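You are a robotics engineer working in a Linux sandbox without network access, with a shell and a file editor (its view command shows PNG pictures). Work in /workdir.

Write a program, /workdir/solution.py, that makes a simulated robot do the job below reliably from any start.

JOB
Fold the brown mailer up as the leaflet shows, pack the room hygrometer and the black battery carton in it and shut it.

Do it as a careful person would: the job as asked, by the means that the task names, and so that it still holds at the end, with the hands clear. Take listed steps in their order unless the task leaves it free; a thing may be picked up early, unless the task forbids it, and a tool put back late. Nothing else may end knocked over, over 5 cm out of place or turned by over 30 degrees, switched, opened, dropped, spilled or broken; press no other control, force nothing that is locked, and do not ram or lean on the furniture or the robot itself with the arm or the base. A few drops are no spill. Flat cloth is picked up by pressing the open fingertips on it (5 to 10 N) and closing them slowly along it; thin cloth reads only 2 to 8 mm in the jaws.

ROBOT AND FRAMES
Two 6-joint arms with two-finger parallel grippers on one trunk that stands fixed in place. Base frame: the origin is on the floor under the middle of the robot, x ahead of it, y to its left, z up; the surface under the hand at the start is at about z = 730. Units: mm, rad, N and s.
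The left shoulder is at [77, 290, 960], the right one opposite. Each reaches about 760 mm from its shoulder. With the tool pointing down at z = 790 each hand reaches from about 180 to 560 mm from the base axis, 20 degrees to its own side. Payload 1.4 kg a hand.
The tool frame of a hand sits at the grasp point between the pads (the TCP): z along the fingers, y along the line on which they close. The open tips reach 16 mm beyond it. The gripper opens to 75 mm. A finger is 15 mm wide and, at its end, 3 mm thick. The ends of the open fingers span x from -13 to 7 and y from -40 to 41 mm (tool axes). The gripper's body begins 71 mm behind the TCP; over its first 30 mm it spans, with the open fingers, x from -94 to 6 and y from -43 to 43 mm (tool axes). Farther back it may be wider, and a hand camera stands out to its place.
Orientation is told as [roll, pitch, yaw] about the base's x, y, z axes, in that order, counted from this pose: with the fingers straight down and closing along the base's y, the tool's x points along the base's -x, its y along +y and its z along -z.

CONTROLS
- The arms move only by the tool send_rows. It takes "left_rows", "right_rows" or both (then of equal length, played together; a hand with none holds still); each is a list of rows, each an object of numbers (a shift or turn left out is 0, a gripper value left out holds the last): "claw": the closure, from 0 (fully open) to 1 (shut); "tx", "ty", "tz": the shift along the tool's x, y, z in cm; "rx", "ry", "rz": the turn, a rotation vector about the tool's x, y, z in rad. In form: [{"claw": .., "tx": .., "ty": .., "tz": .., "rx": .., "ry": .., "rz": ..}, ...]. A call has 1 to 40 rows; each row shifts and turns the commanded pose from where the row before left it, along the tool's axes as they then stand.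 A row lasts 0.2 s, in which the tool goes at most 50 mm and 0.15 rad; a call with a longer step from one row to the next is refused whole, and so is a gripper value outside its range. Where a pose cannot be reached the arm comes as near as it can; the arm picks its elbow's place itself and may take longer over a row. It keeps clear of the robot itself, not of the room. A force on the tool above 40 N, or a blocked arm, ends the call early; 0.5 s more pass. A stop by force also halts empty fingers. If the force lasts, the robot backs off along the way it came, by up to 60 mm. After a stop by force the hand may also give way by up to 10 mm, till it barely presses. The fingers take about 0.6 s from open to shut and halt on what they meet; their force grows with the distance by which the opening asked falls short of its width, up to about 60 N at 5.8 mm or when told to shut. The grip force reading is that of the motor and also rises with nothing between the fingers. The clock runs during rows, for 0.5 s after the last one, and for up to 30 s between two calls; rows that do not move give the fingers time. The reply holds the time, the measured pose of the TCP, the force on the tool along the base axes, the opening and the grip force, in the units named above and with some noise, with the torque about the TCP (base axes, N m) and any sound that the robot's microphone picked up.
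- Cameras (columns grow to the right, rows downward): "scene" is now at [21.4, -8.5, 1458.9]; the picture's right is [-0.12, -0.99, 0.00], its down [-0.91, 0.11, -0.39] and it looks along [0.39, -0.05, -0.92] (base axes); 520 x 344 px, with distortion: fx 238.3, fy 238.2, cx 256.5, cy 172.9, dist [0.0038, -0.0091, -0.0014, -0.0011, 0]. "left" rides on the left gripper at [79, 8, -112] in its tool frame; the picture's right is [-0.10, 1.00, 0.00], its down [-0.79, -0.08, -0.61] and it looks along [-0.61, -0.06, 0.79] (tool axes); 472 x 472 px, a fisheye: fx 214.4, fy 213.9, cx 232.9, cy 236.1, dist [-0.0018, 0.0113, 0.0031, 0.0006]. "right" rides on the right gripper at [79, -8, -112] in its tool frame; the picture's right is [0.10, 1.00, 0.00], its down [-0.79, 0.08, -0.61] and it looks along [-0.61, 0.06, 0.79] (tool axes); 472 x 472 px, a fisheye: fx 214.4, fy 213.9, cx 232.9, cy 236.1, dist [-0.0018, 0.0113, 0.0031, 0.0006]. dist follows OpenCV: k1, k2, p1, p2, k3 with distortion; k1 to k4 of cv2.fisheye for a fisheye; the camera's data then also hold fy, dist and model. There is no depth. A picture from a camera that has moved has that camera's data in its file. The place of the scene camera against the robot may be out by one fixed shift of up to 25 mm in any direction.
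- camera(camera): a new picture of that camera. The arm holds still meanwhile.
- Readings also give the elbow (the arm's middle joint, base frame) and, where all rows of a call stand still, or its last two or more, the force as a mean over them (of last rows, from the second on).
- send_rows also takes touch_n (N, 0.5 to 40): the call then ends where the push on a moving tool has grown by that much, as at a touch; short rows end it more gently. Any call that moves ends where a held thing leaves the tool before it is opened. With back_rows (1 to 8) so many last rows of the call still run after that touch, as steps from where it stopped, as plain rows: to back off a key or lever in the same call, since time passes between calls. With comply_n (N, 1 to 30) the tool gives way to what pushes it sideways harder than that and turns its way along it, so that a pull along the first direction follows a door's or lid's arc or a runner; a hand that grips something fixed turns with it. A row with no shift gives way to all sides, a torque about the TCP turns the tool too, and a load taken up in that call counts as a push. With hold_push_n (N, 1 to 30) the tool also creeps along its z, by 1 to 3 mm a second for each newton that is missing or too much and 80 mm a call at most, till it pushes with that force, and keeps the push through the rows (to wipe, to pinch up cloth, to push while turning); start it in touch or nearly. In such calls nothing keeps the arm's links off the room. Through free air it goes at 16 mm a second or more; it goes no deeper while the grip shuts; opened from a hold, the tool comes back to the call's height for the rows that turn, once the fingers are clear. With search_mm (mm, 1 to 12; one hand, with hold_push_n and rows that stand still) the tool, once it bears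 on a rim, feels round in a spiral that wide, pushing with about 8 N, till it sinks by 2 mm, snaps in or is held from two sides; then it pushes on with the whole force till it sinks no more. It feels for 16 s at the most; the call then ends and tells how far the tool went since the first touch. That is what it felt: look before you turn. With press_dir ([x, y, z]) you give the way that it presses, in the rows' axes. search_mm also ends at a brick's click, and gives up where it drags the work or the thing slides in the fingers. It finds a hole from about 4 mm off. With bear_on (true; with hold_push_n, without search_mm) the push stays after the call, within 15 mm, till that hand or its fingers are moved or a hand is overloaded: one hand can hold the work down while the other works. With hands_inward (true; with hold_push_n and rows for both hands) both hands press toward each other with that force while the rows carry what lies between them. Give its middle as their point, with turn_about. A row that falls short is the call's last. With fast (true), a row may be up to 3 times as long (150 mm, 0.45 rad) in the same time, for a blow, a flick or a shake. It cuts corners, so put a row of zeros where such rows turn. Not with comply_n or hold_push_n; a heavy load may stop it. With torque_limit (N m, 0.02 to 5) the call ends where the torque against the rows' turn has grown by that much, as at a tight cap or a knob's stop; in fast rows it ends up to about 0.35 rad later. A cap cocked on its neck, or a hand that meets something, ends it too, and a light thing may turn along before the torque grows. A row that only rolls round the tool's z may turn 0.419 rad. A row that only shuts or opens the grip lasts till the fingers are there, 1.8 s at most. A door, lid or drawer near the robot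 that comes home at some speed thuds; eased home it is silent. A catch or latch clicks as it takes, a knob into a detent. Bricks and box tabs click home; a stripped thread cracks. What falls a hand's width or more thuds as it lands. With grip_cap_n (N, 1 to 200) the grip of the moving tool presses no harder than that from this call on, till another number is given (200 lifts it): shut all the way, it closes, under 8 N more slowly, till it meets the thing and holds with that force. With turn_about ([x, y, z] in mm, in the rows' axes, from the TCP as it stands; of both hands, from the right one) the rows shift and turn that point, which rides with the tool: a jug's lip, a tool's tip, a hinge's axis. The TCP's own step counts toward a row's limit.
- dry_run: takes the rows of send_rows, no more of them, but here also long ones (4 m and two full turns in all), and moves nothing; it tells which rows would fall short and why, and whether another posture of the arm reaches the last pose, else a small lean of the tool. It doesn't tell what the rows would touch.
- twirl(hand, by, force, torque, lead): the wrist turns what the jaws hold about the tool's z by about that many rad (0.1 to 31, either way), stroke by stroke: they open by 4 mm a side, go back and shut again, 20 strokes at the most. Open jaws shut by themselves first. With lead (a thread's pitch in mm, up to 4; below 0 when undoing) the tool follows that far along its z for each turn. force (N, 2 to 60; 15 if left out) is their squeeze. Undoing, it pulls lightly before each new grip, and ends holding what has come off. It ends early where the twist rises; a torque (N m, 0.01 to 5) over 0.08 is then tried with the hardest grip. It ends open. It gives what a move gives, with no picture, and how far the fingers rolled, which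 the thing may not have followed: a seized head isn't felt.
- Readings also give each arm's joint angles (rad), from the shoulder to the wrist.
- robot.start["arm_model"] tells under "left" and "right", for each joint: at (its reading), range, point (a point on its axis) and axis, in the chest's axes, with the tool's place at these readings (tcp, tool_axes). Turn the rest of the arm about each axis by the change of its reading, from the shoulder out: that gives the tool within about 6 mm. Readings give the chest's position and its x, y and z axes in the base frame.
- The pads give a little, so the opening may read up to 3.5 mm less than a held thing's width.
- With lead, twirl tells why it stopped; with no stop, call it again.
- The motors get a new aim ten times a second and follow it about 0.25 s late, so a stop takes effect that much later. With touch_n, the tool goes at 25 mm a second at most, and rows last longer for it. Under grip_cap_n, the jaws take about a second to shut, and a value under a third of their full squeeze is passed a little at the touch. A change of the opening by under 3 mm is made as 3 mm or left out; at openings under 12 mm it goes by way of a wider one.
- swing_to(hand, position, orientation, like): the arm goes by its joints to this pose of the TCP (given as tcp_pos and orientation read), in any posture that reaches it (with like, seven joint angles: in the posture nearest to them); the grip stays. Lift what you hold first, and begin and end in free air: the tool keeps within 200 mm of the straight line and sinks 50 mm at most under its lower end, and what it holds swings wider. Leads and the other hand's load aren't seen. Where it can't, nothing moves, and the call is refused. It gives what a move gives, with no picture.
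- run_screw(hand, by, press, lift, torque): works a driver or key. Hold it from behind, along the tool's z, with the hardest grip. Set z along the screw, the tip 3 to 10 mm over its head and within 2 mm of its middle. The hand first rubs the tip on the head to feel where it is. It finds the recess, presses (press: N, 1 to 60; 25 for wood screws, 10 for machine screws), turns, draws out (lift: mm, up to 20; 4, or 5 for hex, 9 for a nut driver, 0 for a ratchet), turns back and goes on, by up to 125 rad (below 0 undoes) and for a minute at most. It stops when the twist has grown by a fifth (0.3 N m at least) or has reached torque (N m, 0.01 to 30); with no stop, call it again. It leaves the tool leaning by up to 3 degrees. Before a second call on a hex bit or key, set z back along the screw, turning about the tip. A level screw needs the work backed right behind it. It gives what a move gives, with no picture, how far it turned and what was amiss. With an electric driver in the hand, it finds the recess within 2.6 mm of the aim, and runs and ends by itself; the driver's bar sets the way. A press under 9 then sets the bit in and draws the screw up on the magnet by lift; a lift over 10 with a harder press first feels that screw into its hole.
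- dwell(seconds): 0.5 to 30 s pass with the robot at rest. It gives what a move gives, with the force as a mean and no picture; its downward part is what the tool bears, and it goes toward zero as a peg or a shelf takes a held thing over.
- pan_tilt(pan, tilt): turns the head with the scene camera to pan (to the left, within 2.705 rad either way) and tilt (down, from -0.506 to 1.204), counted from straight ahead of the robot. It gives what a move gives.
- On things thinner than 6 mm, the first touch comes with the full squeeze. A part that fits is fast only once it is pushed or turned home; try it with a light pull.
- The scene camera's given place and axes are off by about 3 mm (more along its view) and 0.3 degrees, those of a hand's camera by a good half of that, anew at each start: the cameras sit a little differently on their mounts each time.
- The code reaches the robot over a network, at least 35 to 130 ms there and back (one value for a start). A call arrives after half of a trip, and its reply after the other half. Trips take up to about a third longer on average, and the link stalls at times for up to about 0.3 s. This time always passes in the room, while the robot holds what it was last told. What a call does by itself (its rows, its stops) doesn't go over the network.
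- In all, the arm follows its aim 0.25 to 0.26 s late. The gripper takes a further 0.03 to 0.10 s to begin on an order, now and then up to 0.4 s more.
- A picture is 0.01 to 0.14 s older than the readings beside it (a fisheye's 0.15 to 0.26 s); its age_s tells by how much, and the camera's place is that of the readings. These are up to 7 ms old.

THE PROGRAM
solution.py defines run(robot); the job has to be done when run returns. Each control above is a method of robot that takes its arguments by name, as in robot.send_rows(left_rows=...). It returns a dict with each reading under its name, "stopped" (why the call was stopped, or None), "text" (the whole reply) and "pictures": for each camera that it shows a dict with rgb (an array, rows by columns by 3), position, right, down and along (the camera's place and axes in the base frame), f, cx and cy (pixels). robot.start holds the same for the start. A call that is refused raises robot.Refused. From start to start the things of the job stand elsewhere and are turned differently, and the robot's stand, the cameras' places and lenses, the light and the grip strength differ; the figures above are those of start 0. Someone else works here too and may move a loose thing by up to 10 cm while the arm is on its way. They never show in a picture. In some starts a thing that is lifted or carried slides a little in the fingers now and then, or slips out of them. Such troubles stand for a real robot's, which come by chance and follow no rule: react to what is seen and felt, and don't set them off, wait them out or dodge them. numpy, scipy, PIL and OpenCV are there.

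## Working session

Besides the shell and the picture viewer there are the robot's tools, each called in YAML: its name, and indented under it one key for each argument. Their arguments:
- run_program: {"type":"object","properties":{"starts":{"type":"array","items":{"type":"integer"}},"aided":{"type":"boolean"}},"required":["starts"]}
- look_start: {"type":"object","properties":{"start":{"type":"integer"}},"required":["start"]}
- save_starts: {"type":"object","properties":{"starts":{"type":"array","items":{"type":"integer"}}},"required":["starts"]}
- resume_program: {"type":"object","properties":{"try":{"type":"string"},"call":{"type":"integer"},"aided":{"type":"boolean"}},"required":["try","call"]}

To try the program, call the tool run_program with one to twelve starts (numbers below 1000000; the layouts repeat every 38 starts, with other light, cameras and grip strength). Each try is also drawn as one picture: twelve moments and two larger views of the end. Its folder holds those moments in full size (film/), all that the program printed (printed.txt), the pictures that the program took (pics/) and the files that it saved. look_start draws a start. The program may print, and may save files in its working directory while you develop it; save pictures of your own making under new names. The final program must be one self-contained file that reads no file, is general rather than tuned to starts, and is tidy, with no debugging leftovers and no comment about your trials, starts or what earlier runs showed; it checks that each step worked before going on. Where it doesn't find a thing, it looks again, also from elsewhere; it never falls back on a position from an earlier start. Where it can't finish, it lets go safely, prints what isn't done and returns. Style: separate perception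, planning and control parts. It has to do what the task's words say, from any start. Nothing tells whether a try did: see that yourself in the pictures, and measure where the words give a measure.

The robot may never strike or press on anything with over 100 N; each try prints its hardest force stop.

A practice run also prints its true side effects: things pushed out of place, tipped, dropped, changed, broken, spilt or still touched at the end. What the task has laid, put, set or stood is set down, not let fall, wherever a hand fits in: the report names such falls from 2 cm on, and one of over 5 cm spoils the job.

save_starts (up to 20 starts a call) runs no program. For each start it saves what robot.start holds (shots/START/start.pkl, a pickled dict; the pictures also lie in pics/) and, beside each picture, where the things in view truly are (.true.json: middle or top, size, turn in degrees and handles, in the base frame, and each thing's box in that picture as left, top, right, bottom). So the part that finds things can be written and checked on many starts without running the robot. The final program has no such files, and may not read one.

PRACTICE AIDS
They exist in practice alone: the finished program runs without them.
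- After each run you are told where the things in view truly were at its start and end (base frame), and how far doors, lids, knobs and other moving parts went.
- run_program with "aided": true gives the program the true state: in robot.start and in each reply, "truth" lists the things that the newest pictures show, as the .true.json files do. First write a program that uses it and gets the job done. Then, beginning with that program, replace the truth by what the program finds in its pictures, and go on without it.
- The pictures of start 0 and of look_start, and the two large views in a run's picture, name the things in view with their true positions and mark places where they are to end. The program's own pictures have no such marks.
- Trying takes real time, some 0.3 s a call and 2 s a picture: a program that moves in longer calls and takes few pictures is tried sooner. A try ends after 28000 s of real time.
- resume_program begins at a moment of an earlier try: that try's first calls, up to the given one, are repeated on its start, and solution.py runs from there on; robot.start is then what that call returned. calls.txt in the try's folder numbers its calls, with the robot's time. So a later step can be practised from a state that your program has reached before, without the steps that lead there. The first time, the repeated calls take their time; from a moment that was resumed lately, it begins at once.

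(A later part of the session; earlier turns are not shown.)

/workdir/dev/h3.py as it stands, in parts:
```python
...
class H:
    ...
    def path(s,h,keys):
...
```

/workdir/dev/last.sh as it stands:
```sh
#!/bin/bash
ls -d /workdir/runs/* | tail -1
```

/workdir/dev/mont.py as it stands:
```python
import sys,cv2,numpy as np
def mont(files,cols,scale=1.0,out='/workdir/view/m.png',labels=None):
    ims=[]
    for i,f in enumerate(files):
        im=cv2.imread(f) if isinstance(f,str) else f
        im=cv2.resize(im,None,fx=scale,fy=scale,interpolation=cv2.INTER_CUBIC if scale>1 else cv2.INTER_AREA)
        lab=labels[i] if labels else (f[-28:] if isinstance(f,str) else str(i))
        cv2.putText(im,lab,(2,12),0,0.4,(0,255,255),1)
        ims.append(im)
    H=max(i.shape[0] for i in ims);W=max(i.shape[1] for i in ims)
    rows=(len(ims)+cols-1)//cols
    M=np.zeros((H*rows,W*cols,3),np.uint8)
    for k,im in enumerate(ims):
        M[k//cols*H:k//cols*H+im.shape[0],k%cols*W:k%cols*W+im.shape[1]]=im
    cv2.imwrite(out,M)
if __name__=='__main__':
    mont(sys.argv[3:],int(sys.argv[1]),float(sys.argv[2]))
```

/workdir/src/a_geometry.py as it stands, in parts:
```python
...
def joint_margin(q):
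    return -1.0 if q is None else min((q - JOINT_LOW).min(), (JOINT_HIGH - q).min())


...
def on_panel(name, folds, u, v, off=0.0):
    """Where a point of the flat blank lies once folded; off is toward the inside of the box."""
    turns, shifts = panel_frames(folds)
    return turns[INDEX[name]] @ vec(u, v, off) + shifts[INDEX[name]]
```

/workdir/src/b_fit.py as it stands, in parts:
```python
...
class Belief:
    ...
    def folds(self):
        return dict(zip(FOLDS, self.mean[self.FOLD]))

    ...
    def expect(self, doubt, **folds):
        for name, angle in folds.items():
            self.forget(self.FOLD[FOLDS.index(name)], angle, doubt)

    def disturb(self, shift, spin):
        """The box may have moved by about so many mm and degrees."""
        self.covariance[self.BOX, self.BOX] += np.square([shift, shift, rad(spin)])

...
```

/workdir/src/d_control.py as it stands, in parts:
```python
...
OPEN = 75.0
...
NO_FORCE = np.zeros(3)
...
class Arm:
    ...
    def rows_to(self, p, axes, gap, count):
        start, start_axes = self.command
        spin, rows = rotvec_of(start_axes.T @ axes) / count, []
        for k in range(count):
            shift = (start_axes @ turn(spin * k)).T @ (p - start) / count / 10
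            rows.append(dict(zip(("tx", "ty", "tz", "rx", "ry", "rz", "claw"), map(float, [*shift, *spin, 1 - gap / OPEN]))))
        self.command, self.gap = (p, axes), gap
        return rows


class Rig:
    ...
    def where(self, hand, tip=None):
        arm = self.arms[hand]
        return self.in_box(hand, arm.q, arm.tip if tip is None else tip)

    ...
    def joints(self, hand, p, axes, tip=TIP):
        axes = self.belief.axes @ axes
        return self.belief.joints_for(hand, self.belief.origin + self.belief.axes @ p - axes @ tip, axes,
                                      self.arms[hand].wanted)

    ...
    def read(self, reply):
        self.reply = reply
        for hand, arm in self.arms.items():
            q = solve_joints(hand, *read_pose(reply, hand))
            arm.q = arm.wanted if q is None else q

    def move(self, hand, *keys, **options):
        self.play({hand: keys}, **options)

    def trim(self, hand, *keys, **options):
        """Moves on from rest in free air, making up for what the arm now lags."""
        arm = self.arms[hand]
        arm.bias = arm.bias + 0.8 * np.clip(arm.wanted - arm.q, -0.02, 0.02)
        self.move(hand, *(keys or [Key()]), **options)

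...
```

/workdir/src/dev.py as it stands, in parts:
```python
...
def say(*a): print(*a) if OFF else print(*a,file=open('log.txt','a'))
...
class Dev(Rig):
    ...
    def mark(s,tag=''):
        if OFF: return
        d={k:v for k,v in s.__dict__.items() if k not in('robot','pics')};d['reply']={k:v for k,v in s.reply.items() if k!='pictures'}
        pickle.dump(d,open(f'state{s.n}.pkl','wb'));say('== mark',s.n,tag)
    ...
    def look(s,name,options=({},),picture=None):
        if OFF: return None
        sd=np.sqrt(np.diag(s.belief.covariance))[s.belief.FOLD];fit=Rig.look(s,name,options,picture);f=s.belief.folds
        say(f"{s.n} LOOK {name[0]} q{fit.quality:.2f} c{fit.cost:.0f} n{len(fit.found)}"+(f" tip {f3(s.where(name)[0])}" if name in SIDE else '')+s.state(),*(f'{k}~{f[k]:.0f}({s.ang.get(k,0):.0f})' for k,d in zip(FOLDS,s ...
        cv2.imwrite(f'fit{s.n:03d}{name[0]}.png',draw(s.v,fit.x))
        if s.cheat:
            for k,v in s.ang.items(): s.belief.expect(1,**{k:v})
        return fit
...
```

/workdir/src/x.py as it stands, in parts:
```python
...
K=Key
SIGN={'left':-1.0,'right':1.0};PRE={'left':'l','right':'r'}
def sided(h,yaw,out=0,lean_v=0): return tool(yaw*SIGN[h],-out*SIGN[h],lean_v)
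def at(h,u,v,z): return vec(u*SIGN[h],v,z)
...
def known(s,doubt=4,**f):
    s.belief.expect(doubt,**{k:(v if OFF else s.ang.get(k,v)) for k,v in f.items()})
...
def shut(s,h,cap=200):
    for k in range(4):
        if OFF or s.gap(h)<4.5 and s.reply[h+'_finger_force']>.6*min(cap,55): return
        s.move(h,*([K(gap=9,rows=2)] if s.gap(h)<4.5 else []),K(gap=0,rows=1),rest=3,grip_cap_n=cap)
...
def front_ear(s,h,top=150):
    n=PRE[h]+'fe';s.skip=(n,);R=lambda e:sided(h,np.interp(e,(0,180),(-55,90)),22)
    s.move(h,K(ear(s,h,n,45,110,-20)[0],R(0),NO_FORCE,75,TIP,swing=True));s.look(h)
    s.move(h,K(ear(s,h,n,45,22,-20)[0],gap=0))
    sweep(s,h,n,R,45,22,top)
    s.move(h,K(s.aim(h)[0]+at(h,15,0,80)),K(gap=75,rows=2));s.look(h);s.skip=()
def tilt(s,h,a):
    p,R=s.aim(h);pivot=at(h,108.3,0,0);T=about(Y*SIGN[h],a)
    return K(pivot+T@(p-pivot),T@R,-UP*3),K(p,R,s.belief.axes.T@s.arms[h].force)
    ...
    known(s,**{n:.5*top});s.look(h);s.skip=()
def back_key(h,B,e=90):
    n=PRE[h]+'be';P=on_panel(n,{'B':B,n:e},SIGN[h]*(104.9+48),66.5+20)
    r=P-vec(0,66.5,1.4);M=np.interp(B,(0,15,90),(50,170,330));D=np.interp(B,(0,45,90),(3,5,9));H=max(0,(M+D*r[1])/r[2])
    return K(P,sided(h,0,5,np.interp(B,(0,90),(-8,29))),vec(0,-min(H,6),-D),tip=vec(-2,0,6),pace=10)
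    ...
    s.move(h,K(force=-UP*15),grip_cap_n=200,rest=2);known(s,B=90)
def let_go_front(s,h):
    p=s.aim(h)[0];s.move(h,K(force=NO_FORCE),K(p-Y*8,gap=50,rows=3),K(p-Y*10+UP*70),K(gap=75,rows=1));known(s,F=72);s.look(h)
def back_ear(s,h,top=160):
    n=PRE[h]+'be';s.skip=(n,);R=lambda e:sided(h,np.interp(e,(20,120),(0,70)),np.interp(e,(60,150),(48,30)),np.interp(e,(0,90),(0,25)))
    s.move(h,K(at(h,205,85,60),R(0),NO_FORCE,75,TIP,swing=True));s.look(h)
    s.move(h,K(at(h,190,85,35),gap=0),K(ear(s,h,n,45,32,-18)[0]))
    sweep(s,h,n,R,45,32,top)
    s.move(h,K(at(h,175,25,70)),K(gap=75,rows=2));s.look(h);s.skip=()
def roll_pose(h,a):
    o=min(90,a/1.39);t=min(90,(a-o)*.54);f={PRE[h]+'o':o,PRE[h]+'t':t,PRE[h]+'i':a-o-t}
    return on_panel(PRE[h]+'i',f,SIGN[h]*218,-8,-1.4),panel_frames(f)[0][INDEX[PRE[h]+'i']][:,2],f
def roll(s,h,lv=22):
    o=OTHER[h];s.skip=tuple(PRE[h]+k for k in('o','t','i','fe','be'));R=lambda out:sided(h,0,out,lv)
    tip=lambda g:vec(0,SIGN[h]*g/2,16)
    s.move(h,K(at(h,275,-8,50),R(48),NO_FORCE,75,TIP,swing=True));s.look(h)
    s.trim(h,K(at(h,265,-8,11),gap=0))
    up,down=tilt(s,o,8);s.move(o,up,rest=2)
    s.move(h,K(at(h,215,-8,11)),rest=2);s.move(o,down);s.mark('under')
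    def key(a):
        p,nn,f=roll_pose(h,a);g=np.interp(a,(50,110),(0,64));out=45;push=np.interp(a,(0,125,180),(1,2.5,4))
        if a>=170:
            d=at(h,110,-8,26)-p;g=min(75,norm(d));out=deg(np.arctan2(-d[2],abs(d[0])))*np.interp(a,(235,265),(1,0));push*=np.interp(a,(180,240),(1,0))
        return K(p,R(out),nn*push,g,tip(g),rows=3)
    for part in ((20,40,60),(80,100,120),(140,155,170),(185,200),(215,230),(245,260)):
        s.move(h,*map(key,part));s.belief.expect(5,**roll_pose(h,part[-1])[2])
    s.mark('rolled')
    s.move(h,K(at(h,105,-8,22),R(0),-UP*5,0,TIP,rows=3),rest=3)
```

```bash
cd /workdir; python3 - <<'E'
import re
t=open('src/x.py').read()
a=t.index('def back_key');b=t.index('def let_go_front')
t=t[:a]+'''def back_key(h,B,e=90,extra=0):
    n=PRE[h]+'be';P=on_panel(n,{'B':B,n:e},SIGN[h]*(104.9+48),66.5+20)
    r=P-vec(0,66.5,1.4);M=np.interp(B,(0,15,90),(50,170,330))+extra;D=np.interp(B,(0,45,90),(3,6,9));H=max(0,(M+D*r[1])/r[2])
    if H>7 and r[1]<-10: D=(M-7*r[2])/-r[1];H=7
    return K(P,sided(h,0,5,np.interp(B,(0,90),(-28,27))),vec(0,-min(H,10),-min(D,18)),tip=vec(-2,0,6),pace=10)
def back_angle(s,h):
    r=s.where(h)[0]-vec(0,66.5,1.4);return deg(np.arctan2(r[2],r[1])-np.arctan2(48,20))
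def pull_back(s,h):
    n=PRE[h]+'be';s.skip=(n,);k=back_key(h,0,s.belief.folds[n])
    s.move(h,K(k.p+UP*40,k.axes,NO_FORCE,60,k.tip,swing=True));s.trim(h,K(k.p),K(back_key(h,0).p,gap=10,rows=4));shut(s,h,10)
    extra=0
    for B in (15,35,55,75,92):
        for k in range(3):
            s.move(h,back_key(h,B-8,extra=extra),back_key(h,B,extra=extra)) if k==0 else s.move(h,back_key(h,B,extra=extra))
            lag=B-back_angle(s,h);say('   lag',round(lag),round(extra))
            if lag<5: break
            extra+=9*lag
    known(s,B=90,**{n:90});s.skip=();s.belief.disturb(4,2)
def hold_back(s,h):
    s.move(h,K(force=-UP*15),grip_cap_n=200,rest=2);known(s,B=90)
'''+t[b:]
open('src/x.py','w').write(t)
d=open('src/d_control.py').read()
d=d.replace("1 - gap / OPEN]","np.clip(1 - gap / OPEN, 0, 1)]")
open('src/d_control.py','w').write(d)
E
cat > solution.py <<'E'
import sys; sys.path.insert(0,'/workdir/src')
from x import *
@guard
def run(robot):
    s=Dev(robot,(45,57))
    pull_back(s,'right');s.mark('B')
    let_go_front(s,'left');front_ear(s,'left');s.mark('lfe')
    back_ear(s,'left');s.mark('lbe')
    hold_back(s,'right');roll(s,'left')
E
OFF=1 python3 -c "import solution,dev;solution.run(None)" | grep -v fin
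```

```text
EXC Trouble('the right hand cannot reach [106.  86.  89.]') ['run:6', 'pull_back:111', 'move:157', 'play:78', 'play:120', 'plan:108', 'reach:98']
```

```bash
cd /workdir; cat > /tmp/t.py <<'E'
import sys; sys.path.insert(0,'/workdir/src')
from x import *
s=Dev(None,(45,57));print(s.belief.origin)
for out in (0,5,12):
  for z in (49,69,89):
    print(out,z,[ (l,round(joint_margin(s.joints('right',vec(106,86,z),sided('right',0,out,l),vec(-2,0,6))),2)) for l in (-35,-30,-25,-20,-15,-10)])
E
OFF=1 python3 /tmp/t.py
```

```text
[363.7  31.6 730. ]
0 49 [(-35, -1.0), (-30, -1.0), (-25, -1.0), (-20, -1.0), (-15, np.float64(0.16)), (-10, np.float64(0.35))]
0 69 [(-35, -1.0), (-30, -1.0), (-25, -1.0), (-20, -1.0), (-15, np.float64(0.09)), (-10, np.float64(0.3))]
0 89 [(-35, -1.0), (-30, -1.0), (-25, -1.0), (-20, -1.0), (-15, np.float64(0.01)), (-10, np.float64(0.23))]
5 49 [(-35, -1.0), (-30, -1.0), (-25, -1.0), (-20, np.float64(-0.09)), (-15, np.float64(0.26)), (-10, np.float64(0.44))]
5 69 [(-35, -1.0), (-30, -1.0), (-25, -1.0), (-20, -1.0), (-15, np.float64(0.2)), (-10, np.float64(0.38))]
5 89 [(-35, -1.0), (-30, -1.0), (-25, -1.0), (-20, -1.0), (-15, np.float64(0.14)), (-10, np.float64(0.32))]
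12 49 [(-35, -1.0), (-30, -1.0), (-25, -1.0), (-20, np.float64(0.18)), (-15, np.float64(0.38)), (-10, np.float64(0.54))]
12 69 [(-35, -1.0), (-30, -1.0), (-25, -1.0), (-20, np.float64(0.12)), (-15, np.float64(0.32)), (-10, np.float64(0.49))]
12 89 [(-35, -1.0), (-30, -1.0), (-25, -1.0), (-20, np.float64(0.05)), (-15, np.float64(0.26)), (-10, np.float64(0.43))]
```

```bash
cd /workdir; sed -i 's/sided(h,0,5,np.interp(B,(0,90),(-28,27)))/sided(h,0,7,np.interp(B,(0,90),(-13,27)))/' src/x.py; OFF=1 python3 -c "import solution,dev;solution.run(None)" | grep -v fin
```

```text
   lag 0 0
   lag 0 0
   lag 0 0
   lag 0 0
   lag 0 0
sweep:78 PANEL -1 body lw -68,-48,30
sweep:79 PANEL -1 body lw -134,-41,33
sweep:78 PANEL 1 body lw -64,47,33
sweep:79 PANEL 0 body lw -131,30,33
hold_back:121 clear 11,231,76 105,18,20
```

resume_program:
  try: "045_start24"
  call: 57
  aided: true

```text
start 24: the program ran to its end; ended at 129 s after 11 calls; force stops 0; side effects: pk box is still touched; pk box front is still touched; pk box right back ear is still touched; pk box right side is still touched; picture: runs/046_start24/film.png
truly, at the start (base frame, mm): brown mailer middle [359.0, 28.0, 731.0], turned -87.0 degrees; room hygrometer middle [452.0, 359.0, 740.0], turned 58.0 degrees; brown mailer inside top [363.0, 28.0, 733.0], turned -87.0 degrees; black battery carton middle [382.0, -278.0, 738.0], turned 76.0 degrees; brown mailer left wall top middle [348.0, 202.0, 731.0], turned to 0.0 degrees (shut 90.0, open 0.0); brown mailer left outer wall middle [351.0, 167.0, 731.0], turned to 0.0 degrees (shut 90.0, open 0.0); brown mailer left inner wall middle [346.0, 236.0, 731.0], turned to 0.0 degrees (shut 90.0, open 0.0); brown mailer left front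 ear middle [254.0, 156.0, 731.0], turned to -0.0 degrees (shut 90.0, open 0.0); brown mailer left back ear middle [447.0, 168.0, 731.0], turned to 0.0 degrees (shut 90.0, open 0.0); brown mailer right front ear middle [270.0, -113.0, 731.0], turned to -0.0 degrees (shut 90.0, open 0.0); brown mailer right wall top middle [369.0, -147.0, 731.0], turned to 0.0 degrees (shut 90.0, open 0.0); brown mailer right outer wall middle [367.0, -112.0, 731.0], turned to 0.0 degrees (shut 90.0, open 0.0); brown mailer right inner wall middle [371.0, -181.0, 731.0], turned to 0.0 degrees (shut 90.0, open 0.0); brown mailer right back ear middle [463.0, -101.0, 731.0], turned to 0.0 degrees (shut 90.0, open 0.0); brown mailer front wall middle [261.0, 22.0, 731.0], turned to 0.0 degrees (shut 90.0, open 0.0); brown mailer back wall middle [457.0, 34.0, 731.0], turned to -0.0 degrees (shut 90.0, open 0.0)
truly, at the end (base frame, mm): brown mailer middle [351.0, 24.0, 732.0], turned -93.0 degrees; room hygrometer middle [452.0, 359.0, 740.0], turned 58.0 degrees; brown mailer inside top [355.0, 24.0, 733.0], turned -93.0 degrees; black battery carton middle [382.0, -278.0, 738.0], turned 76.0 degrees; brown mailer right back ear middle [396.0, -87.0, 771.0], turned to 82.7 degrees (shut 90.0, open 0.0); brown mailer right outer wall middle [343.0, -116.0, 731.0], turned to 0.0 degrees (shut 90.0, open 0.0); brown mailer left front ear middle [293.0, 163.0, 762.0], turned to -1.2 degrees (shut 90.0, open 0.0); brown mailer right front ear middle [309.0, -84.0, 761.0], turned to 79.7 degrees (shut 90.0, open 0.0); brown mailer right wall top middle [341.0, -150.0, 731.0], turned to 0.0 degrees (shut 90.0, open 0.0); brown mailer front wall middle [286.0, 28.0, 763.0], turned to 92.0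 degrees (shut 90.0, open 0.0); brown mailer left outer wall middle [359.0, 164.0, 732.0], turned to 0.7 degrees (shut 90.0, open 0.0); brown mailer right inner wall middle [339.0, -185.0, 732.0], turned to 0.0 degrees (shut 90.0, open 0.0); brown mailer left wall top middle [361.0, 199.0, 732.0], turned to 1.3 degrees (shut 90.0, open 0.0); brown mailer back wall middle [430.0, 20.0, 761.0], turned to 66.8 degrees (shut 90.0, open 0.0); brown mailer right lid wing middle [461.0, -103.0, 851.0], turned to 0.5 degrees (shut 90.0, open 0.0); brown mailer left inner wall middle [363.0, 233.0, 734.0], turned to 1.3 degrees (shut 90.0, open 0.0)
truly, parts that move: brown mailer left wall top turns from 90 (shut) to 0 (open) degrees: 0 at the start, 0 to 3.8 on the way, 1.3 at the end; brown mailer left outer wall turns from 90 (shut) to 0 (open) degrees: 0 at the start, 0 to 2.1 on the way, 0.7 at the end; brown mailer left inner wall turns from 90 (shut) to 0 (open) degrees: 0 at the start, 0 to 2.5 on the way, 1.3 at the end; brown mailer left front ear turns from 90 (shut) to 0 (open) degrees: -0 at the start, -2.9 to -0 on the way, -1.2 at the end; brown mailer left back ear turns from 90 (shut) to 0 (open) degrees: 0 at the start, 0 to 1.6 on the way, 1.3 at the end; brown mailer right front ear turns from 90 (shut) to 0 (open) degrees: -0 at the start, -2.8 to 151.7 on the way, 79.7 at the end; brown mailer right wall top turns from 90 (shut) to 0 (open) degrees: 0 at the start, 0 to 0 on the way, 0 at the end; brown mailer right outer wall turns from 90 (shut) to 0 (open) degrees: 0 at the start, 0 to 0.5 on the way, 0 at the end
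```

```bash
cd /workdir; cat $(sh dev/last.sh)/log.txt | cut -c1-150
```

```text
58 pull_back:111 r 104,88,90 e-3,0,0 F2,-6,0 g60 box-0,1,2,y1   
59 pull_back:111 r 105,87,50 e0,0,0 F2,-4,-0 g10 box-0,1,2,y1   
60 shut:58 r 106,87,50 e1,0,0 F1,-3,2 g2/15 box1,1,2,y1 rbe=84  
61 pull_back:115 r 110,69,51 e5,-4,-2 F-1,7,5 g3/12 box3,-6,2,y-1 B=5 F=92 rbe=83  
   lag -4 0
62 pull_back:115 r 111,58,51 e6,3,-1 F-1,6,6 g3/12 box4,-8,2,y-1 B=13  
   lag 3 0
63 pull_back:115 r 110,54,50 e5,15,5 r3,0,-1 F1,6,9 g3/13 box4,-8,2,y-1 B=17 rbe=84  
   lag 18 0
64 pull_back:115 r 109,52,48 e4,14,2 r3,0,-1 F1,6,12 g3/12 box4,-9,2,y-1 B=16  
   lag 15 160
65 pull_back:115 r 109,49,46 e4,10,0 r2,0,-1 F2,6,14 g3/12 box4,-9,2,y-1   
   lag 11 297
66 pull_back:115 r 109,32,37 e4,7,4 r2,-1,-0 F2,7,13 g3/12 box4,-9,2,y-1 B=28  
   lag 9 392
67 pull_back:115 r 110,17,22 e5,-9,-11 F-1,4,14 g3/14 box4,-9,2,y-1 B=43 rbe=83  
   lag -15 469
68 pull_back:115 r 115,-5,9 e11,-23,-11 r-6,-2,2 F-1,4,14 g3/9 box8,-13,2,y-3 B=67 CLEAR -9,76,73 ['right hand out of reach, approached as far as the 
EXC Trouble('a pose was out of reach') ['run:6', 'pull_back:115', 'move:157', 'play:78', 'play:143']
```

```bash
cd /workdir; python3 - <<'E'
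t=open('src/x.py').read()
a=t.index('def roll(')
t=t[:a]+'''def press(s,h,u=30,v=0,n=16,out=30):
    R=sided(h,20,out,8)
    s.move(h,K(at(h,u,v,85),R,NO_FORCE,0,TIP));s.move(h,K(at(h,u,v,8)),K(at(h,u,v,2.8),rows=2),K(force=-UP*n))
def under_chain(s,h,lv=15):
    o=OTHER[h];s.skip=tuple(PRE[h]+k for k in('o','t','i','fe','be'));R=lambda out:sided(h,0,out,lv)
    s.move(h,K(at(h,275,-8,50),R(48),NO_FORCE,75,TIP,swing=True));s.look(h)
    s.trim(h,K(at(h,265,-8,11),gap=0))
    up,down=tilt(s,o,8);s.move(o,up,rest=2)
    s.move(h,K(at(h,215,-8,11)),rest=2);s.move(o,down)
def roll(s,h,lv=15):
    s.skip=tuple(PRE[h]+k for k in('o','t','i','fe','be'));R=lambda out:sided(h,0,out,lv)
    tip=lambda g:vec(0,SIGN[h]*g/2,16)
    def key(a):
        p,nn,f=roll_pose(h,a);g=np.interp(a,(50,110),(0,64));out=45;push=np.interp(a,(0,125,180),(1,2.5,4))
        if a>=170:
            d=at(h,110,-8,26)-p;g=min(75,norm(d));out=deg(np.arctan2(-d[2],abs(d[0])))*np.interp(a,(235,265),(1,0));push*=np.interp(a,(180,240),(1,0))
        return K(p,R(out),nn*push,g,tip(g),rows=3)
    for part in ((20,40,60),(80,100,120),(140,155,170),(185,200),(215,230),(245,260)):
        s.move(h,*map(key,part));s.belief.expect(5,**roll_pose(h,part[-1])[2]);s.look('scene')
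    s.mark('rolled')
    s.move(h,K(at(h,105,-8,22),R(0),-UP*5,0,TIP,rows=3),rest=3)
'''
open('src/x.py','w').write(t)
E
cat > solution.py <<'E'
import sys; sys.path.insert(0,'/workdir/src')
from x import *
@guard
def run(robot):
    s=Dev(robot,(45,48));s.cheat=True
    under_chain(s,'right');let_go_front(s,'left');press(s,'left');s.mark('pressed')
    roll(s,'right')
E
OFF=1 python3 -c "import solution,dev;solution.run(None)" | grep -v fin
```

```text
(no output)
```

resume_program:
  try: "045_start24"
  call: 48
  aided: true

```text
start 24: the program ran to its end; ended at 132 s after 23 calls; force stops 0; side effects: pk box is still touched; pk box right side is still touched; pk box right roll is still touched; pk box right inner is still touched; picture: runs/047_start24/film.png
truly, at the start (base frame, mm): brown mailer middle [359.0, 28.0, 731.0], turned -87.0 degrees; room hygrometer middle [452.0, 359.0, 740.0], turned 58.0 degrees; brown mailer inside top [363.0, 28.0, 733.0], turned -87.0 degrees; black battery carton middle [382.0, -278.0, 738.0], turned 76.0 degrees; brown mailer left wall top middle [348.0, 202.0, 731.0], turned to 0.0 degrees (shut 90.0, open 0.0); brown mailer left outer wall middle [351.0, 167.0, 731.0], turned to 0.0 degrees (shut 90.0, open 0.0); brown mailer left inner wall middle [346.0, 236.0, 731.0], turned to 0.0 degrees (shut 90.0, open 0.0); brown mailer left front ear middle [254.0, 156.0, 731.0], turned to -0.0 degrees (shut 90.0, open 0.0); brown mailer left back ear middle [447.0, 168.0, 731.0], turned to 0.0 degrees (shut 90.0, open 0.0); brown mailer right front ear middle [270.0, -113.0, 731.0], turned to -0.0 degrees (shut 90.0, open 0.0); brown mailer right wall top middle [369.0, -147.0, 731.0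], turned to 0.0 degrees (shut 90.0, open 0.0); brown mailer right outer wall middle [367.0, -112.0, 731.0], turned to 0.0 degrees (shut 90.0, open 0.0); brown mailer right inner wall middle [371.0, -181.0, 731.0], turned to 0.0 degrees (shut 90.0, open 0.0); brown mailer right back ear middle [463.0, -101.0, 731.0], turned to 0.0 degrees (shut 90.0, open 0.0); brown mailer front wall middle [261.0, 22.0, 731.0], turned to 0.0 degrees (shut 90.0, open 0.0); brown mailer back wall middle [457.0, 34.0, 731.0], turned to -0.0 degrees (shut 90.0, open 0.0)
truly, at the end (base frame, mm): brown mailer middle [372.0, 37.0, 731.0], turned -91.0 degrees; room hygrometer middle [452.0, 359.0, 740.0], turned 58.0 degrees; brown mailer inside top [376.0, 36.0, 733.0], turned -91.0 degrees; black battery carton middle [382.0, -278.0, 738.0], turned 76.0 degrees; brown mailer right wall top middle [371.0, -42.0, 784.0], turned to 130.7 degrees (shut 90.0, open 0.0); brown mailer right outer wall middle [370.0, -57.0, 760.0], turned to 117.3 degrees (shut 90.0, open 0.0); brown mailer right inner wall middle [371.0, -19.0, 758.0], turned to -20.5 degrees (shut 90.0, open 0.0); brown mailer right front ear middle [289.0, -38.0, 758.0], turned to 170.3 degrees (shut 90.0, open 0.0); brown mailer front wall middle [285.0, 38.0, 756.0], turned to 51.3 degrees (shut 90.0, open 0.0); brown mailer left outer wall middle [373.0, 177.0, 732.0], turned to 0.6 degrees (shut 90.0, open 0.0); brown mailer back wall middle [470.0, 35.0, 731.0], turned to -0.0 degrees (shut 90.0, open 0.0); brown mailer left front ear middle [287.0, 172.0, 755.0], turned to -1.2 degrees (shut 90.0, open 0.0); brown mailer right back ear middle [467.0, -99.0, 732.0], turned to 0.5 degrees (shut 90.0, open 0.0); brown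 mailer left wall top middle [374.0, 211.0, 732.0], turned to 1.1 degrees (shut 90.0, open 0.0); brown mailer left back ear middle [470.0, 170.0, 732.0], turned to 1.2 degrees (shut 90.0, open 0.0); brown mailer left inner wall middle [374.0, 246.0, 734.0], turned to 1.2 degrees (shut 90.0, open 0.0)
truly, parts that move: brown mailer left wall top turns from 90 (shut) to 0 (open) degrees: 0 at the start, 0 to 3 on the way, 1.1 at the end; brown mailer left outer wall turns from 90 (shut) to 0 (open) degrees: 0 at the start, 0 to 2.1 on the way, 0.6 at the end; brown mailer left inner wall turns from 90 (shut) to 0 (open) degrees: 0 at the start, 0 to 2.2 on the way, 1.2 at the end; brown mailer left front ear turns from 90 (shut) to 0 (open) degrees: -0 at the start, -2.9 to -0 on the way, -1.2 at the end; brown mailer left back ear turns from 90 (shut) to 0 (open) degrees: 0 at the start, 0 to 1.9 on the way, 1.2 at the end; brown mailer right front ear turns from 90 (shut) to 0 (open) degrees: -0 at the start, -2.8 to 170.3 on the way, 170.3 at the end; brown mailer right wall top turns from 90 (shut) to 0 (open) degrees: 0 at the start, 0 to 130.7 on the way, 130.7 at the end; brown mailer right outer wall turns from 90 (shut) to 0 (open) degrees: 0 at the start, 0 to 117.3 on the way, 117.3 at the end
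```

```bash
cd /workdir; cat $(sh dev/last.sh)/log.txt | cut -c1-150
```

```text
49 under_cha:138 r 275,-11,47 e-1,-3,-3 F0,0,2 g75 box1,0,2,y1   
50 LOOK r q0.66 c2 n87 tip 272,-10,48 box1,2,2,y0 
51 under_cha:139 r 264,-11,12 e-1,-3,1 F1,-1,2 g0/39 box1,2,2,y0   
52 under_cha:140 l -79,-64,25 e-10,-6,-8 r-1,3,1 F0,2,-1 g2/58 box-3,5,21,y1,t7 F=90 lbe=2 li=2 lo=2 lt=3  
53 under_cha:141 r 214,-8,14 e-1,0,3 F1,1,-2 g0/39 box-3,5,22,y1,t7   
54 under_cha:141 l -74,-64,16 e-9,-6,-12 r-1,2,0 F-1,-2,1 g2/58 box2,5,3,y0,t1 lbe=1 li=1 lo=1 lt=1 ri=5 ro=11 rt=6  
55 let_go_fr:123 l -63,-65,101 e2,3,3 F-1,0,-2 g75 box-5,9,9,y-1,t3 F=73 ri=3 ro=4 rt=3  
56 LOOK l q0.54 c9 n110 tip -63,-73,99 box-5,4,9,y-0,t3  F~72(73) ro~1(4) rt~-0(3) ri~-0(3)
57 press:135 l -28,1,84 e2,1,-1 F0,-3,1 g0/44 box-6,4,9,y-0,t3   
58 press:135 l -34,-7,3 e-4,-7,1 F-2,-1,24 g0/44 box-6,4,1,y-0 ri=4 ro=9 rt=4  
== mark 58 pressed
59 roll:151 r 179,-4,88 e-1,3,5 F0,0,-4 g11 box-6,4,1,y-0 ri=8 ro=42 rt=9  
60 LOOK s q0.63 c3 n106 box-5,3,1,y-0  ro~40(42) rt~10(9) ri~9(8)
61 roll:151 r 92,-10,105 e1,-2,-1 F3,-2,2 g64 box-5,3,1,y-0 F=71 rfe=94 ri=6 ro=91 rt=7  
62 LOOK s q0.63 c1 n87 box-5,3,1,y-0  rfe~80(94) ro~84(91) rt~15(7) ri~12(6)
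63 roll:151 r 63,-9,83 e-2,-1,5 F1,0,6 g68 box-5,3,1,y-0 F=66 rfe=149 ri=12 ro=107 rt=21  
64 LOOK s q0.59 c1 n79 box-5,3,1,y-0  F~71(66) rfe~93(149) ro~92(107) rt~41(21) ri~35(12)
65 roll:151 r 57,-9,69 e-7,-1,13 r0,3,1 F0,-1,3 g55 box-5,3,1,y-0 F=60 rfe=151 ro=111 rt=44  
66 LOOK s q0.56 c1 n68 box-5,3,1,y-0 rfe=150 F~66(60) ro~86(111) rt~57(44) ri~49(12)
67 roll:151 r 57,-7,53 e-18,1,17 r0,5,2 F1,-4,5 g37 box-5,3,1,y-0 F=56 rfe=155 ri=10 ro=114 rt=78  
68 LOOK s q0.58 c0 n59 box-5,3,1,y-0  F~60(56) rfe~151(155) ro~90(114) rt~75(78) ri~64(10)
69 roll:151 r 65,-6,47 e-28,2,21 r0,6,2 F0,-3,9 g17/10 box-5,4,1,y-0 F=51 rfe=170 ri=1 ro=117 rt=112  
70 LOOK s q0.54 c1 n49 box-5,5,1,y-0  F~56(51) rfe~155(170) ro~90(117) rt~88(112) ri~78(1)
== mark 70 rolled
71 roll:153 r 75,-6,47 e-30,2,25 r1,6,1 F-2,-3,22 g7/32 box-5,5,1,y-0 ri=-20 rt=131  
```

```bash
cd /workdir; python3 - <<'E'
t=open('src/x.py').read()
t=t.replace("o=min(90,a/1.39);t=min(90,(a-o)*.54);","o=np.interp(a,(0,50,104),(0,36,90));t=np.interp(a,(0,50,104,195,270),(0,7,7,95,90));")
t=t.replace("s.belief.expect(5,**roll_pose(h,part[-1])[2]);s.look('scene')","s.belief.expect(5,**roll_pose(h,part[-1])[2])")
t=t.replace("push=np.interp(a,(0,125,180),(1,2.5,4))","push=np.interp(a,(0,100,125,180),(1,2,4,5))")
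open('src/x.py','w').write(t)
E
cat > solution.py <<'E'
import sys; sys.path.insert(0,'/workdir/src')
from x import *
@guard
def run(robot):
    s=Dev(robot,(45,48));s.cheat=True
    under_chain(s,'right');s.mark('under')
    roll(s,'right')
    s.move('right',K(force=NO_FORCE,gap=40,rows=3),K(at('right',105,-8,110)),K(gap=75),rest=3);s.look('right')
E
OFF=1 python3 -c "import solution,dev;solution.run(None)" | grep -v fin
```

```text
(no output)
```

resume_program:
  try: "045_start24"
  call: 48
  aided: true

```text
start 24: the program ran to its end; ended at 125 s after 15 calls; force stops 0; side effects: pk box front is still touched; picture: runs/048_start24/film.png
truly, at the start (base frame, mm): brown mailer middle [359.0, 28.0, 731.0], turned -87.0 degrees; room hygrometer middle [452.0, 359.0, 740.0], turned 58.0 degrees; brown mailer inside top [363.0, 28.0, 733.0], turned -87.0 degrees; black battery carton middle [382.0, -278.0, 738.0], turned 76.0 degrees; brown mailer left wall top middle [348.0, 202.0, 731.0], turned to 0.0 degrees (shut 90.0, open 0.0); brown mailer left outer wall middle [351.0, 167.0, 731.0], turned to 0.0 degrees (shut 90.0, open 0.0); brown mailer left inner wall middle [346.0, 236.0, 731.0], turned to 0.0 degrees (shut 90.0, open 0.0); brown mailer left front ear middle [254.0, 156.0, 731.0], turned to -0.0 degrees (shut 90.0, open 0.0); brown mailer left back ear middle [447.0, 168.0, 731.0], turned to 0.0 degrees (shut 90.0, open 0.0); brown mailer right front ear middle [270.0, -113.0, 731.0], turned to -0.0 degrees (shut 90.0, open 0.0); brown mailer right wall top middle [369.0, -147.0, 731.0], turned to 0.0 degrees (shut 90.0, open 0.0); brown mailer right outer wall middle [367.0, -112.0, 731.0], turned to 0.0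 degrees (shut 90.0, open 0.0); brown mailer right inner wall middle [371.0, -181.0, 731.0], turned to 0.0 degrees (shut 90.0, open 0.0); brown mailer right back ear middle [463.0, -101.0, 731.0], turned to 0.0 degrees (shut 90.0, open 0.0); brown mailer front wall middle [261.0, 22.0, 731.0], turned to 0.0 degrees (shut 90.0, open 0.0); brown mailer back wall middle [457.0, 34.0, 731.0], turned to -0.0 degrees (shut 90.0, open 0.0)
truly, at the end (base frame, mm): brown mailer middle [367.0, 30.0, 732.0], turned -90.0 degrees; room hygrometer middle [452.0, 359.0, 740.0], turned 58.0 degrees; brown mailer inside top [371.0, 31.0, 733.0], turned -90.0 degrees; black battery carton middle [382.0, -278.0, 738.0], turned 76.0 degrees; brown mailer left front ear middle [299.0, 165.0, 762.0], turned to -1.2 degrees (shut 90.0, open 0.0); brown mailer right inner wall middle [367.0, -91.0, 805.0], turned to 36.2 degrees (shut 90.0, open 0.0); brown mailer front wall middle [301.0, 30.0, 763.0], turned to 91.0 degrees (shut 90.0, open 0.0); brown mailer right wall top middle [367.0, -117.0, 783.0], turned to 56.0 degrees (shut 90.0, open 0.0); brown mailer left outer wall middle [366.0, 170.0, 732.0], turned to 0.7 degrees (shut 90.0, open 0.0); brown mailer right front ear middle [331.0, -76.0, 761.0], turned to 88.0 degrees (shut 90.0, open 0.0); brown mailer right outer wall middle [367.0, -98.0, 756.0], turned to 50.3 degrees (shut 90.0, open 0.0); brown mailer left wall top middle [365.0, 205.0, 732.0], turned to 1.3 degrees (shut 90.0, open 0.0); brown mailer left inner wall middle [365.0, 240.0, 734.0], turned to 1.3 degrees (shut 90.0, open 0.0); brown mailer left back ear middle [462.0, 166.0, 732.0], turned to 1.3 degrees (shut 90.0, open 0.0); brown mailer right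 back ear middle [464.0, -104.0, 732.0], turned to 0.5 degrees (shut 90.0, open 0.0); brown mailer back wall middle [465.0, 31.0, 732.0], turned to -0.0 degrees (shut 90.0, open 0.0)
truly, parts that move: brown mailer left wall top turns from 90 (shut) to 0 (open) degrees: 0 at the start, 0 to 3.1 on the way, 1.3 at the end; brown mailer left outer wall turns from 90 (shut) to 0 (open) degrees: 0 at the start, 0 to 2.1 on the way, 0.7 at the end; brown mailer left inner wall turns from 90 (shut) to 0 (open) degrees: 0 at the start, 0 to 2.2 on the way, 1.3 at the end; brown mailer left front ear turns from 90 (shut) to 0 (open) degrees: -0 at the start, -1.2 to -0 on the way, -1.2 at the end; brown mailer left back ear turns from 90 (shut) to 0 (open) degrees: 0 at the start, 0 to 1.7 on the way, 1.3 at the end; brown mailer right front ear turns from 90 (shut) to 0 (open) degrees: -0 at the start, -0 to 90 on the way, 88 at the end; brown mailer right wall top turns from 90 (shut) to 0 (open) degrees: 0 at the start, 0 to 98.9 on the way, 56 at the end; brown mailer right outer wall turns from 90 (shut) to 0 (open) degrees: 0 at the start, 0 to 90.4 on the way, 50.3 at the end
```

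```bash
cd /workdir; cat $(sh dev/last.sh)/log.txt | cut -c1-170
```

```text
49 under_cha:138 r 275,-11,47 e-1,-3,-3 F-1,0,2 g75 box1,0,2,y1   
50 LOOK r q0.66 c2 n86 tip 273,-10,48 box1,2,2,y0 
51 under_cha:139 r 264,-11,12 e-1,-3,1 F1,-1,2 g0/39 box1,2,2,y0   
52 under_cha:140 l -80,-64,25 e-11,-6,-9 r-1,3,1 F1,2,-1 g2/58 box-3,5,21,y1,t7 lbe=2 li=2 lo=2 lt=3  
53 under_cha:141 r 214,-8,14 e-1,0,3 F1,1,-3 g0/39 box-3,5,22,y1,t7   
54 under_cha:141 l -73,-63,16 e-8,-6,-12 r-1,2,0 F-1,-2,3 g2/58 box2,5,3,y0,t1 F=90 lbe=1 li=1 lo=1 lt=1 ri=6 ro=11 rt=6  
== mark 54 under
55 roll:151 r 176,-5,89 e-1,3,3 F1,0,-2 g11 box2,5,2,y0,t1 B=1 rfe=87 ri=7 ro=48 rt=8  
56 roll:151 r 87,-12,106 e1,-4,-0 F4,-2,2 g64 box2,5,2,y0 B=0 rfe=90 ri=13 ro=90 rt=18  
57 roll:151 r 66,-13,68 e3,-5,-7 F0,0,4 g67 box1,5,2,y0 F=91 ri=12 ro=88 rt=80  
58 roll:151 r 65,-11,52 e1,-3,1 F0,0,0 g53 box1,5,2,y0 ri=13 ro=89 rt=98  
59 roll:151 r 75,-8,37 e0,0,3 F3,-3,3 g35 box1,5,2,y0 ri=39 ro=90 rt=99  
60 roll:151 r 90,-7,30 e-3,1,5 r-1,2,-0 F5,-2,3 g20/31 box1,5,2,y0 ri=63 ro=89 rt=98  
== mark 60 rolled
61 roll:153 r 100,-9,28 e-5,-1,6 r-1,2,-0 F2,0,13 g18/47 box0,5,1,y0 ri=73 rt=91  
62 run:8 r 103,-8,114 e-2,0,4 F0,-1,-2 g74 box1,5,2,y0 rfe=88 ri=36 ro=50 rt=56  
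63 LOOK r q0.49 c2 n101 tip 103,-12,115 box1,3,2,y0  rfe~80(88) ro~94(50) rt~90(56) ri~78(36)
```

```bash
cd /workdir; cat > solution.py <<'E'
import sys; sys.path.insert(0,'/workdir/src')
from x import *
@guard
def run(robot):
    s=Dev(robot,(48,60));s.cheat=True;h='right'
    s.move(h,K(at(h,104,-8,24),sided(h,0,0,15),NO_FORCE,0,TIP,rows=3),rest=3);s.look(h)
    s.move(h,K(),rest=6)
    s.move(h,K(gap=26,rows=2),K(at(h,104,-8,14)),K(gap=0,rows=1),rest=6,grip_cap_n=200);s.look(h)
    s.move(h,K(gap=20,rows=2),K(gap=0,rows=1),rest=6,grip_cap_n=200)
    s.move('right',K(force=NO_FORCE,gap=40,rows=3),K(at('right',105,-8,110)),K(gap=75),rest=3);s.look('right')
E
```

```text
(no output)
```

resume_program:
  try: "048_start24"
  call: 60
  aided: true

```text
start 24: the program ran to its end; ended at 133 s after 8 calls; force stops 0; side effects: pk box front is still touched; picture: runs/049_start24/film.png
truly, at the start (base frame, mm): brown mailer middle [359.0, 28.0, 731.0], turned -87.0 degrees; room hygrometer middle [452.0, 359.0, 740.0], turned 58.0 degrees; brown mailer inside top [363.0, 28.0, 733.0], turned -87.0 degrees; black battery carton middle [382.0, -278.0, 738.0], turned 76.0 degrees; brown mailer left wall top middle [348.0, 202.0, 731.0], turned to 0.0 degrees (shut 90.0, open 0.0); brown mailer left outer wall middle [351.0, 167.0, 731.0], turned to 0.0 degrees (shut 90.0, open 0.0); brown mailer left inner wall middle [346.0, 236.0, 731.0], turned to 0.0 degrees (shut 90.0, open 0.0); brown mailer left front ear middle [254.0, 156.0, 731.0], turned to -0.0 degrees (shut 90.0, open 0.0); brown mailer left back ear middle [447.0, 168.0, 731.0], turned to 0.0 degrees (shut 90.0, open 0.0); brown mailer right front ear middle [270.0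, -113.0, 731.0], turned to -0.0 degrees (shut 90.0, open 0.0); brown mailer right wall top middle [369.0, -147.0, 731.0], turned to 0.0 degrees (shut 90.0, open 0.0); brown mailer right outer wall middle [367.0, -112.0, 731.0], turned to 0.0 degrees (shut 90.0, open 0.0); brown mailer right inner wall middle [371.0, -181.0, 731.0], turned to 0.0 degrees (shut 90.0, open 0.0); brown mailer right back ear middle [463.0, -101.0, 731.0], turned to 0.0 degrees (shut 90.0, open 0.0); brown mailer front wall middle [261.0, 22.0, 731.0], turned to 0.0 degrees (shut 90.0, open 0.0); brown mailer back wall middle [457.0, 34.0, 731.0], turned to -0.0 degrees (shut 90.0, open 0.0)
truly, at the end (base frame, mm): brown mailer middle [367.0, 31.0, 731.0], turned -89.0 degrees; room hygrometer middle [452.0, 359.0, 740.0], turned 58.0 degrees; brown mailer inside top [371.0, 31.0, 733.0], turned -89.0 degrees; black battery carton middle [382.0, -278.0, 738.0], turned 76.0 degrees; brown mailer left front ear middle [299.0, 165.0, 762.0], turned to -1.2 degrees (shut 90.0, open 0.0); brown mailer right wall top middle [368.0, -74.0, 796.0], turned to 69.7 degrees (shut 90.0, open 0.0); brown mailer front wall middle [301.0, 31.0, 763.0], turned to 91.2 degrees (shut 90.0, open 0.0); brown mailer left outer wall middle [365.0, 171.0, 732.0], turned to 0.7 degrees (shut 90.0, open 0.0); brown mailer right inner wall middle [368.0, -69.0, 766.0], turned to 107.0 degrees (shut 90.0, open 0.0); brown mailer right outer wall middle [368.0, -77.0, 763.0], turned to 89.7 degrees (shut 90.0, open 0.0); brown mailer left wall top middle [365.0, 206.0, 732.0], turned to 1.3 degrees (shut 90.0, open 0.0); brown mailer left inner wall middle [364.0, 241.0, 734.0], turned to 1.3 degrees (shut 90.0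, open 0.0); brown mailer right back ear middle [465.0, -102.0, 732.0], turned to 0.5 degrees (shut 90.0, open 0.0); brown mailer left back ear middle [462.0, 167.0, 732.0], turned to 1.3 degrees (shut 90.0, open 0.0); brown mailer back wall middle [465.0, 33.0, 732.0], turned to 0.0 degrees (shut 90.0, open 0.0); brown mailer right lid wing middle [564.0, -87.0, 732.0], turned to 0.5 degrees (shut 90.0, open 0.0)
truly, parts that move: brown mailer left wall top turns from 90 (shut) to 0 (open) degrees: 0 at the start, 0 to 3.1 on the way, 1.3 at the end; brown mailer left outer wall turns from 90 (shut) to 0 (open) degrees: 0 at the start, 0 to 2.1 on the way, 0.7 at the end; brown mailer left inner wall turns from 90 (shut) to 0 (open) degrees: 0 at the start, 0 to 2.2 on the way, 1.3 at the end; brown mailer left front ear turns from 90 (shut) to 0 (open) degrees: -0 at the start, -1.2 to -0 on the way, -1.2 at the end; brown mailer left back ear turns from 90 (shut) to 0 (open) degrees: 0 at the start, 0 to 1.7 on the way, 1.3 at the end; brown mailer right front ear turns from 90 (shut) to 0 (open) degrees: -0 at the start, -0 to 90 on the way, 89.6 at the end; brown mailer right wall top turns from 90 (shut) to 0 (open) degrees: 0 at the start, 0 to 98.9 on the way, 69.7 at the end; brown mailer right outer wall turns from 90 (shut) to 0 (open) degrees: 0 at the start, 0 to 90.4 on the way, 89.7 at the end
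```

```bash
cd /workdir; d=$(sh dev/last.sh); cat $d/log.txt | cut -c1-170; ls $d/pics | tail -4; python3 dev/mont.py 3 1 $(ls $d/pics/*right.png | tail -3)
```

```text
61 run:6 r 99,-7,31 e-5,1,7 r-1,2,-0 F1,2,5 g18/47 box0,5,1,y0 ri=73 rt=91  
62 LOOK r q0.58 c2 n60 tip 101,-9,31 box1,4,1,y0  rfe~80(90) ro~91(89) rt~91(91) ri~79(73)
63 run:7 r 101,-9,31 e-5,1,7 r-1,2,-0 F1,1,4 g18/46 box1,4,1,y0 ri=75 rt=90  
64 run:8 r 101,-8,28 e-3,0,14 F7,-5,12 g15/58 box1,4,1,y1 ri=93 ro=90 rt=76  
65 LOOK r q0.60 c2 n59 tip 101,-8,29 box1,4,1,y1  rt~91(76) ri~73(93)
66 run:9 r 103,-5,20 e0,3,5 F2,0,6 g9/34 box1,4,1,y1 ri=111 rt=69  
67 run:10 r 105,-6,115 e0,2,5 F0,0,-1 g74 box1,4,1,y1 ri=107 rt=70  
68 LOOK r q0.55 c2 n96 tip 105,-8,114 box1,3,1,y1  rt~76(70) ri~94(107)
087_right.json
087_right.png
090_right.json
090_right.png
```

View /workdir/view/m.png

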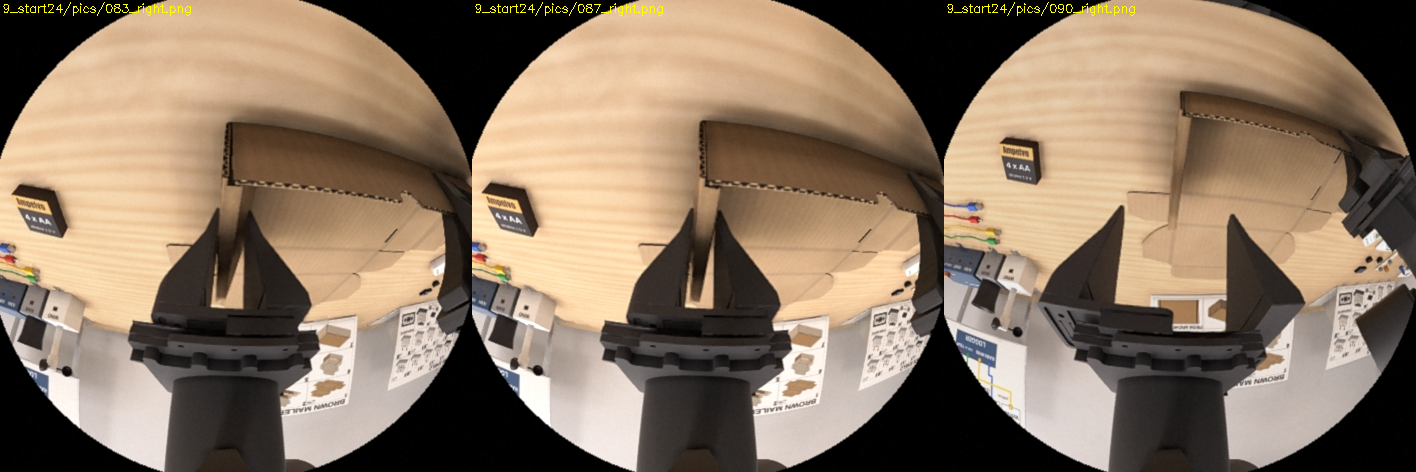

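```bash
cd /workdir; cat > solution.py <<'E'
import sys; sys.path.insert(0,'/workdir/src')
from x import *
@guard
def run(robot):
    s=Dev(robot,(48,60));s.cheat=True;h='right'
    s.move(h,K(at(h,104,-8,24),sided(h,0,0,15),NO_FORCE,0,TIP,rows=3),rest=3)
    s.move(h,K(gap=24,rows=2),K(gap=0,rows=1),rest=5,grip_cap_n=200);say(s.reply['text'][-300:])
    s.move(h,K(gap=20,rows=2),K(gap=0,rows=1),rest=5,grip_cap_n=200)
    s.move(h,K(gap=16,rows=2),K(gap=0,rows=1),rest=5,grip_cap_n=200)
    s.move(h,K(force=-UP*15),rest=2)
    s.move('right',K(force=NO_FORCE),K(gap=40,rows=3),K(at('right',105,-8,90)),K(gap=75),rest=3);s.look('right')
    s.move(h,K(at(h,104,-8,80),sided(h,90,5,5),gap=0),rest=3)
    s.move(h,K(at(h,104,-8,66)),K(force=-UP*8),rest=2)
    s.move(h,K(force=-UP*16),rest=2)
    s.move(h,K(force=-UP*24),rest=2)
    s.move(h,K(force=NO_FORCE),K(at(h,104,-8,90)),rest=2)
E
grep -il "click" runs/049_start24/*.txt
```

```text
(no output)
```

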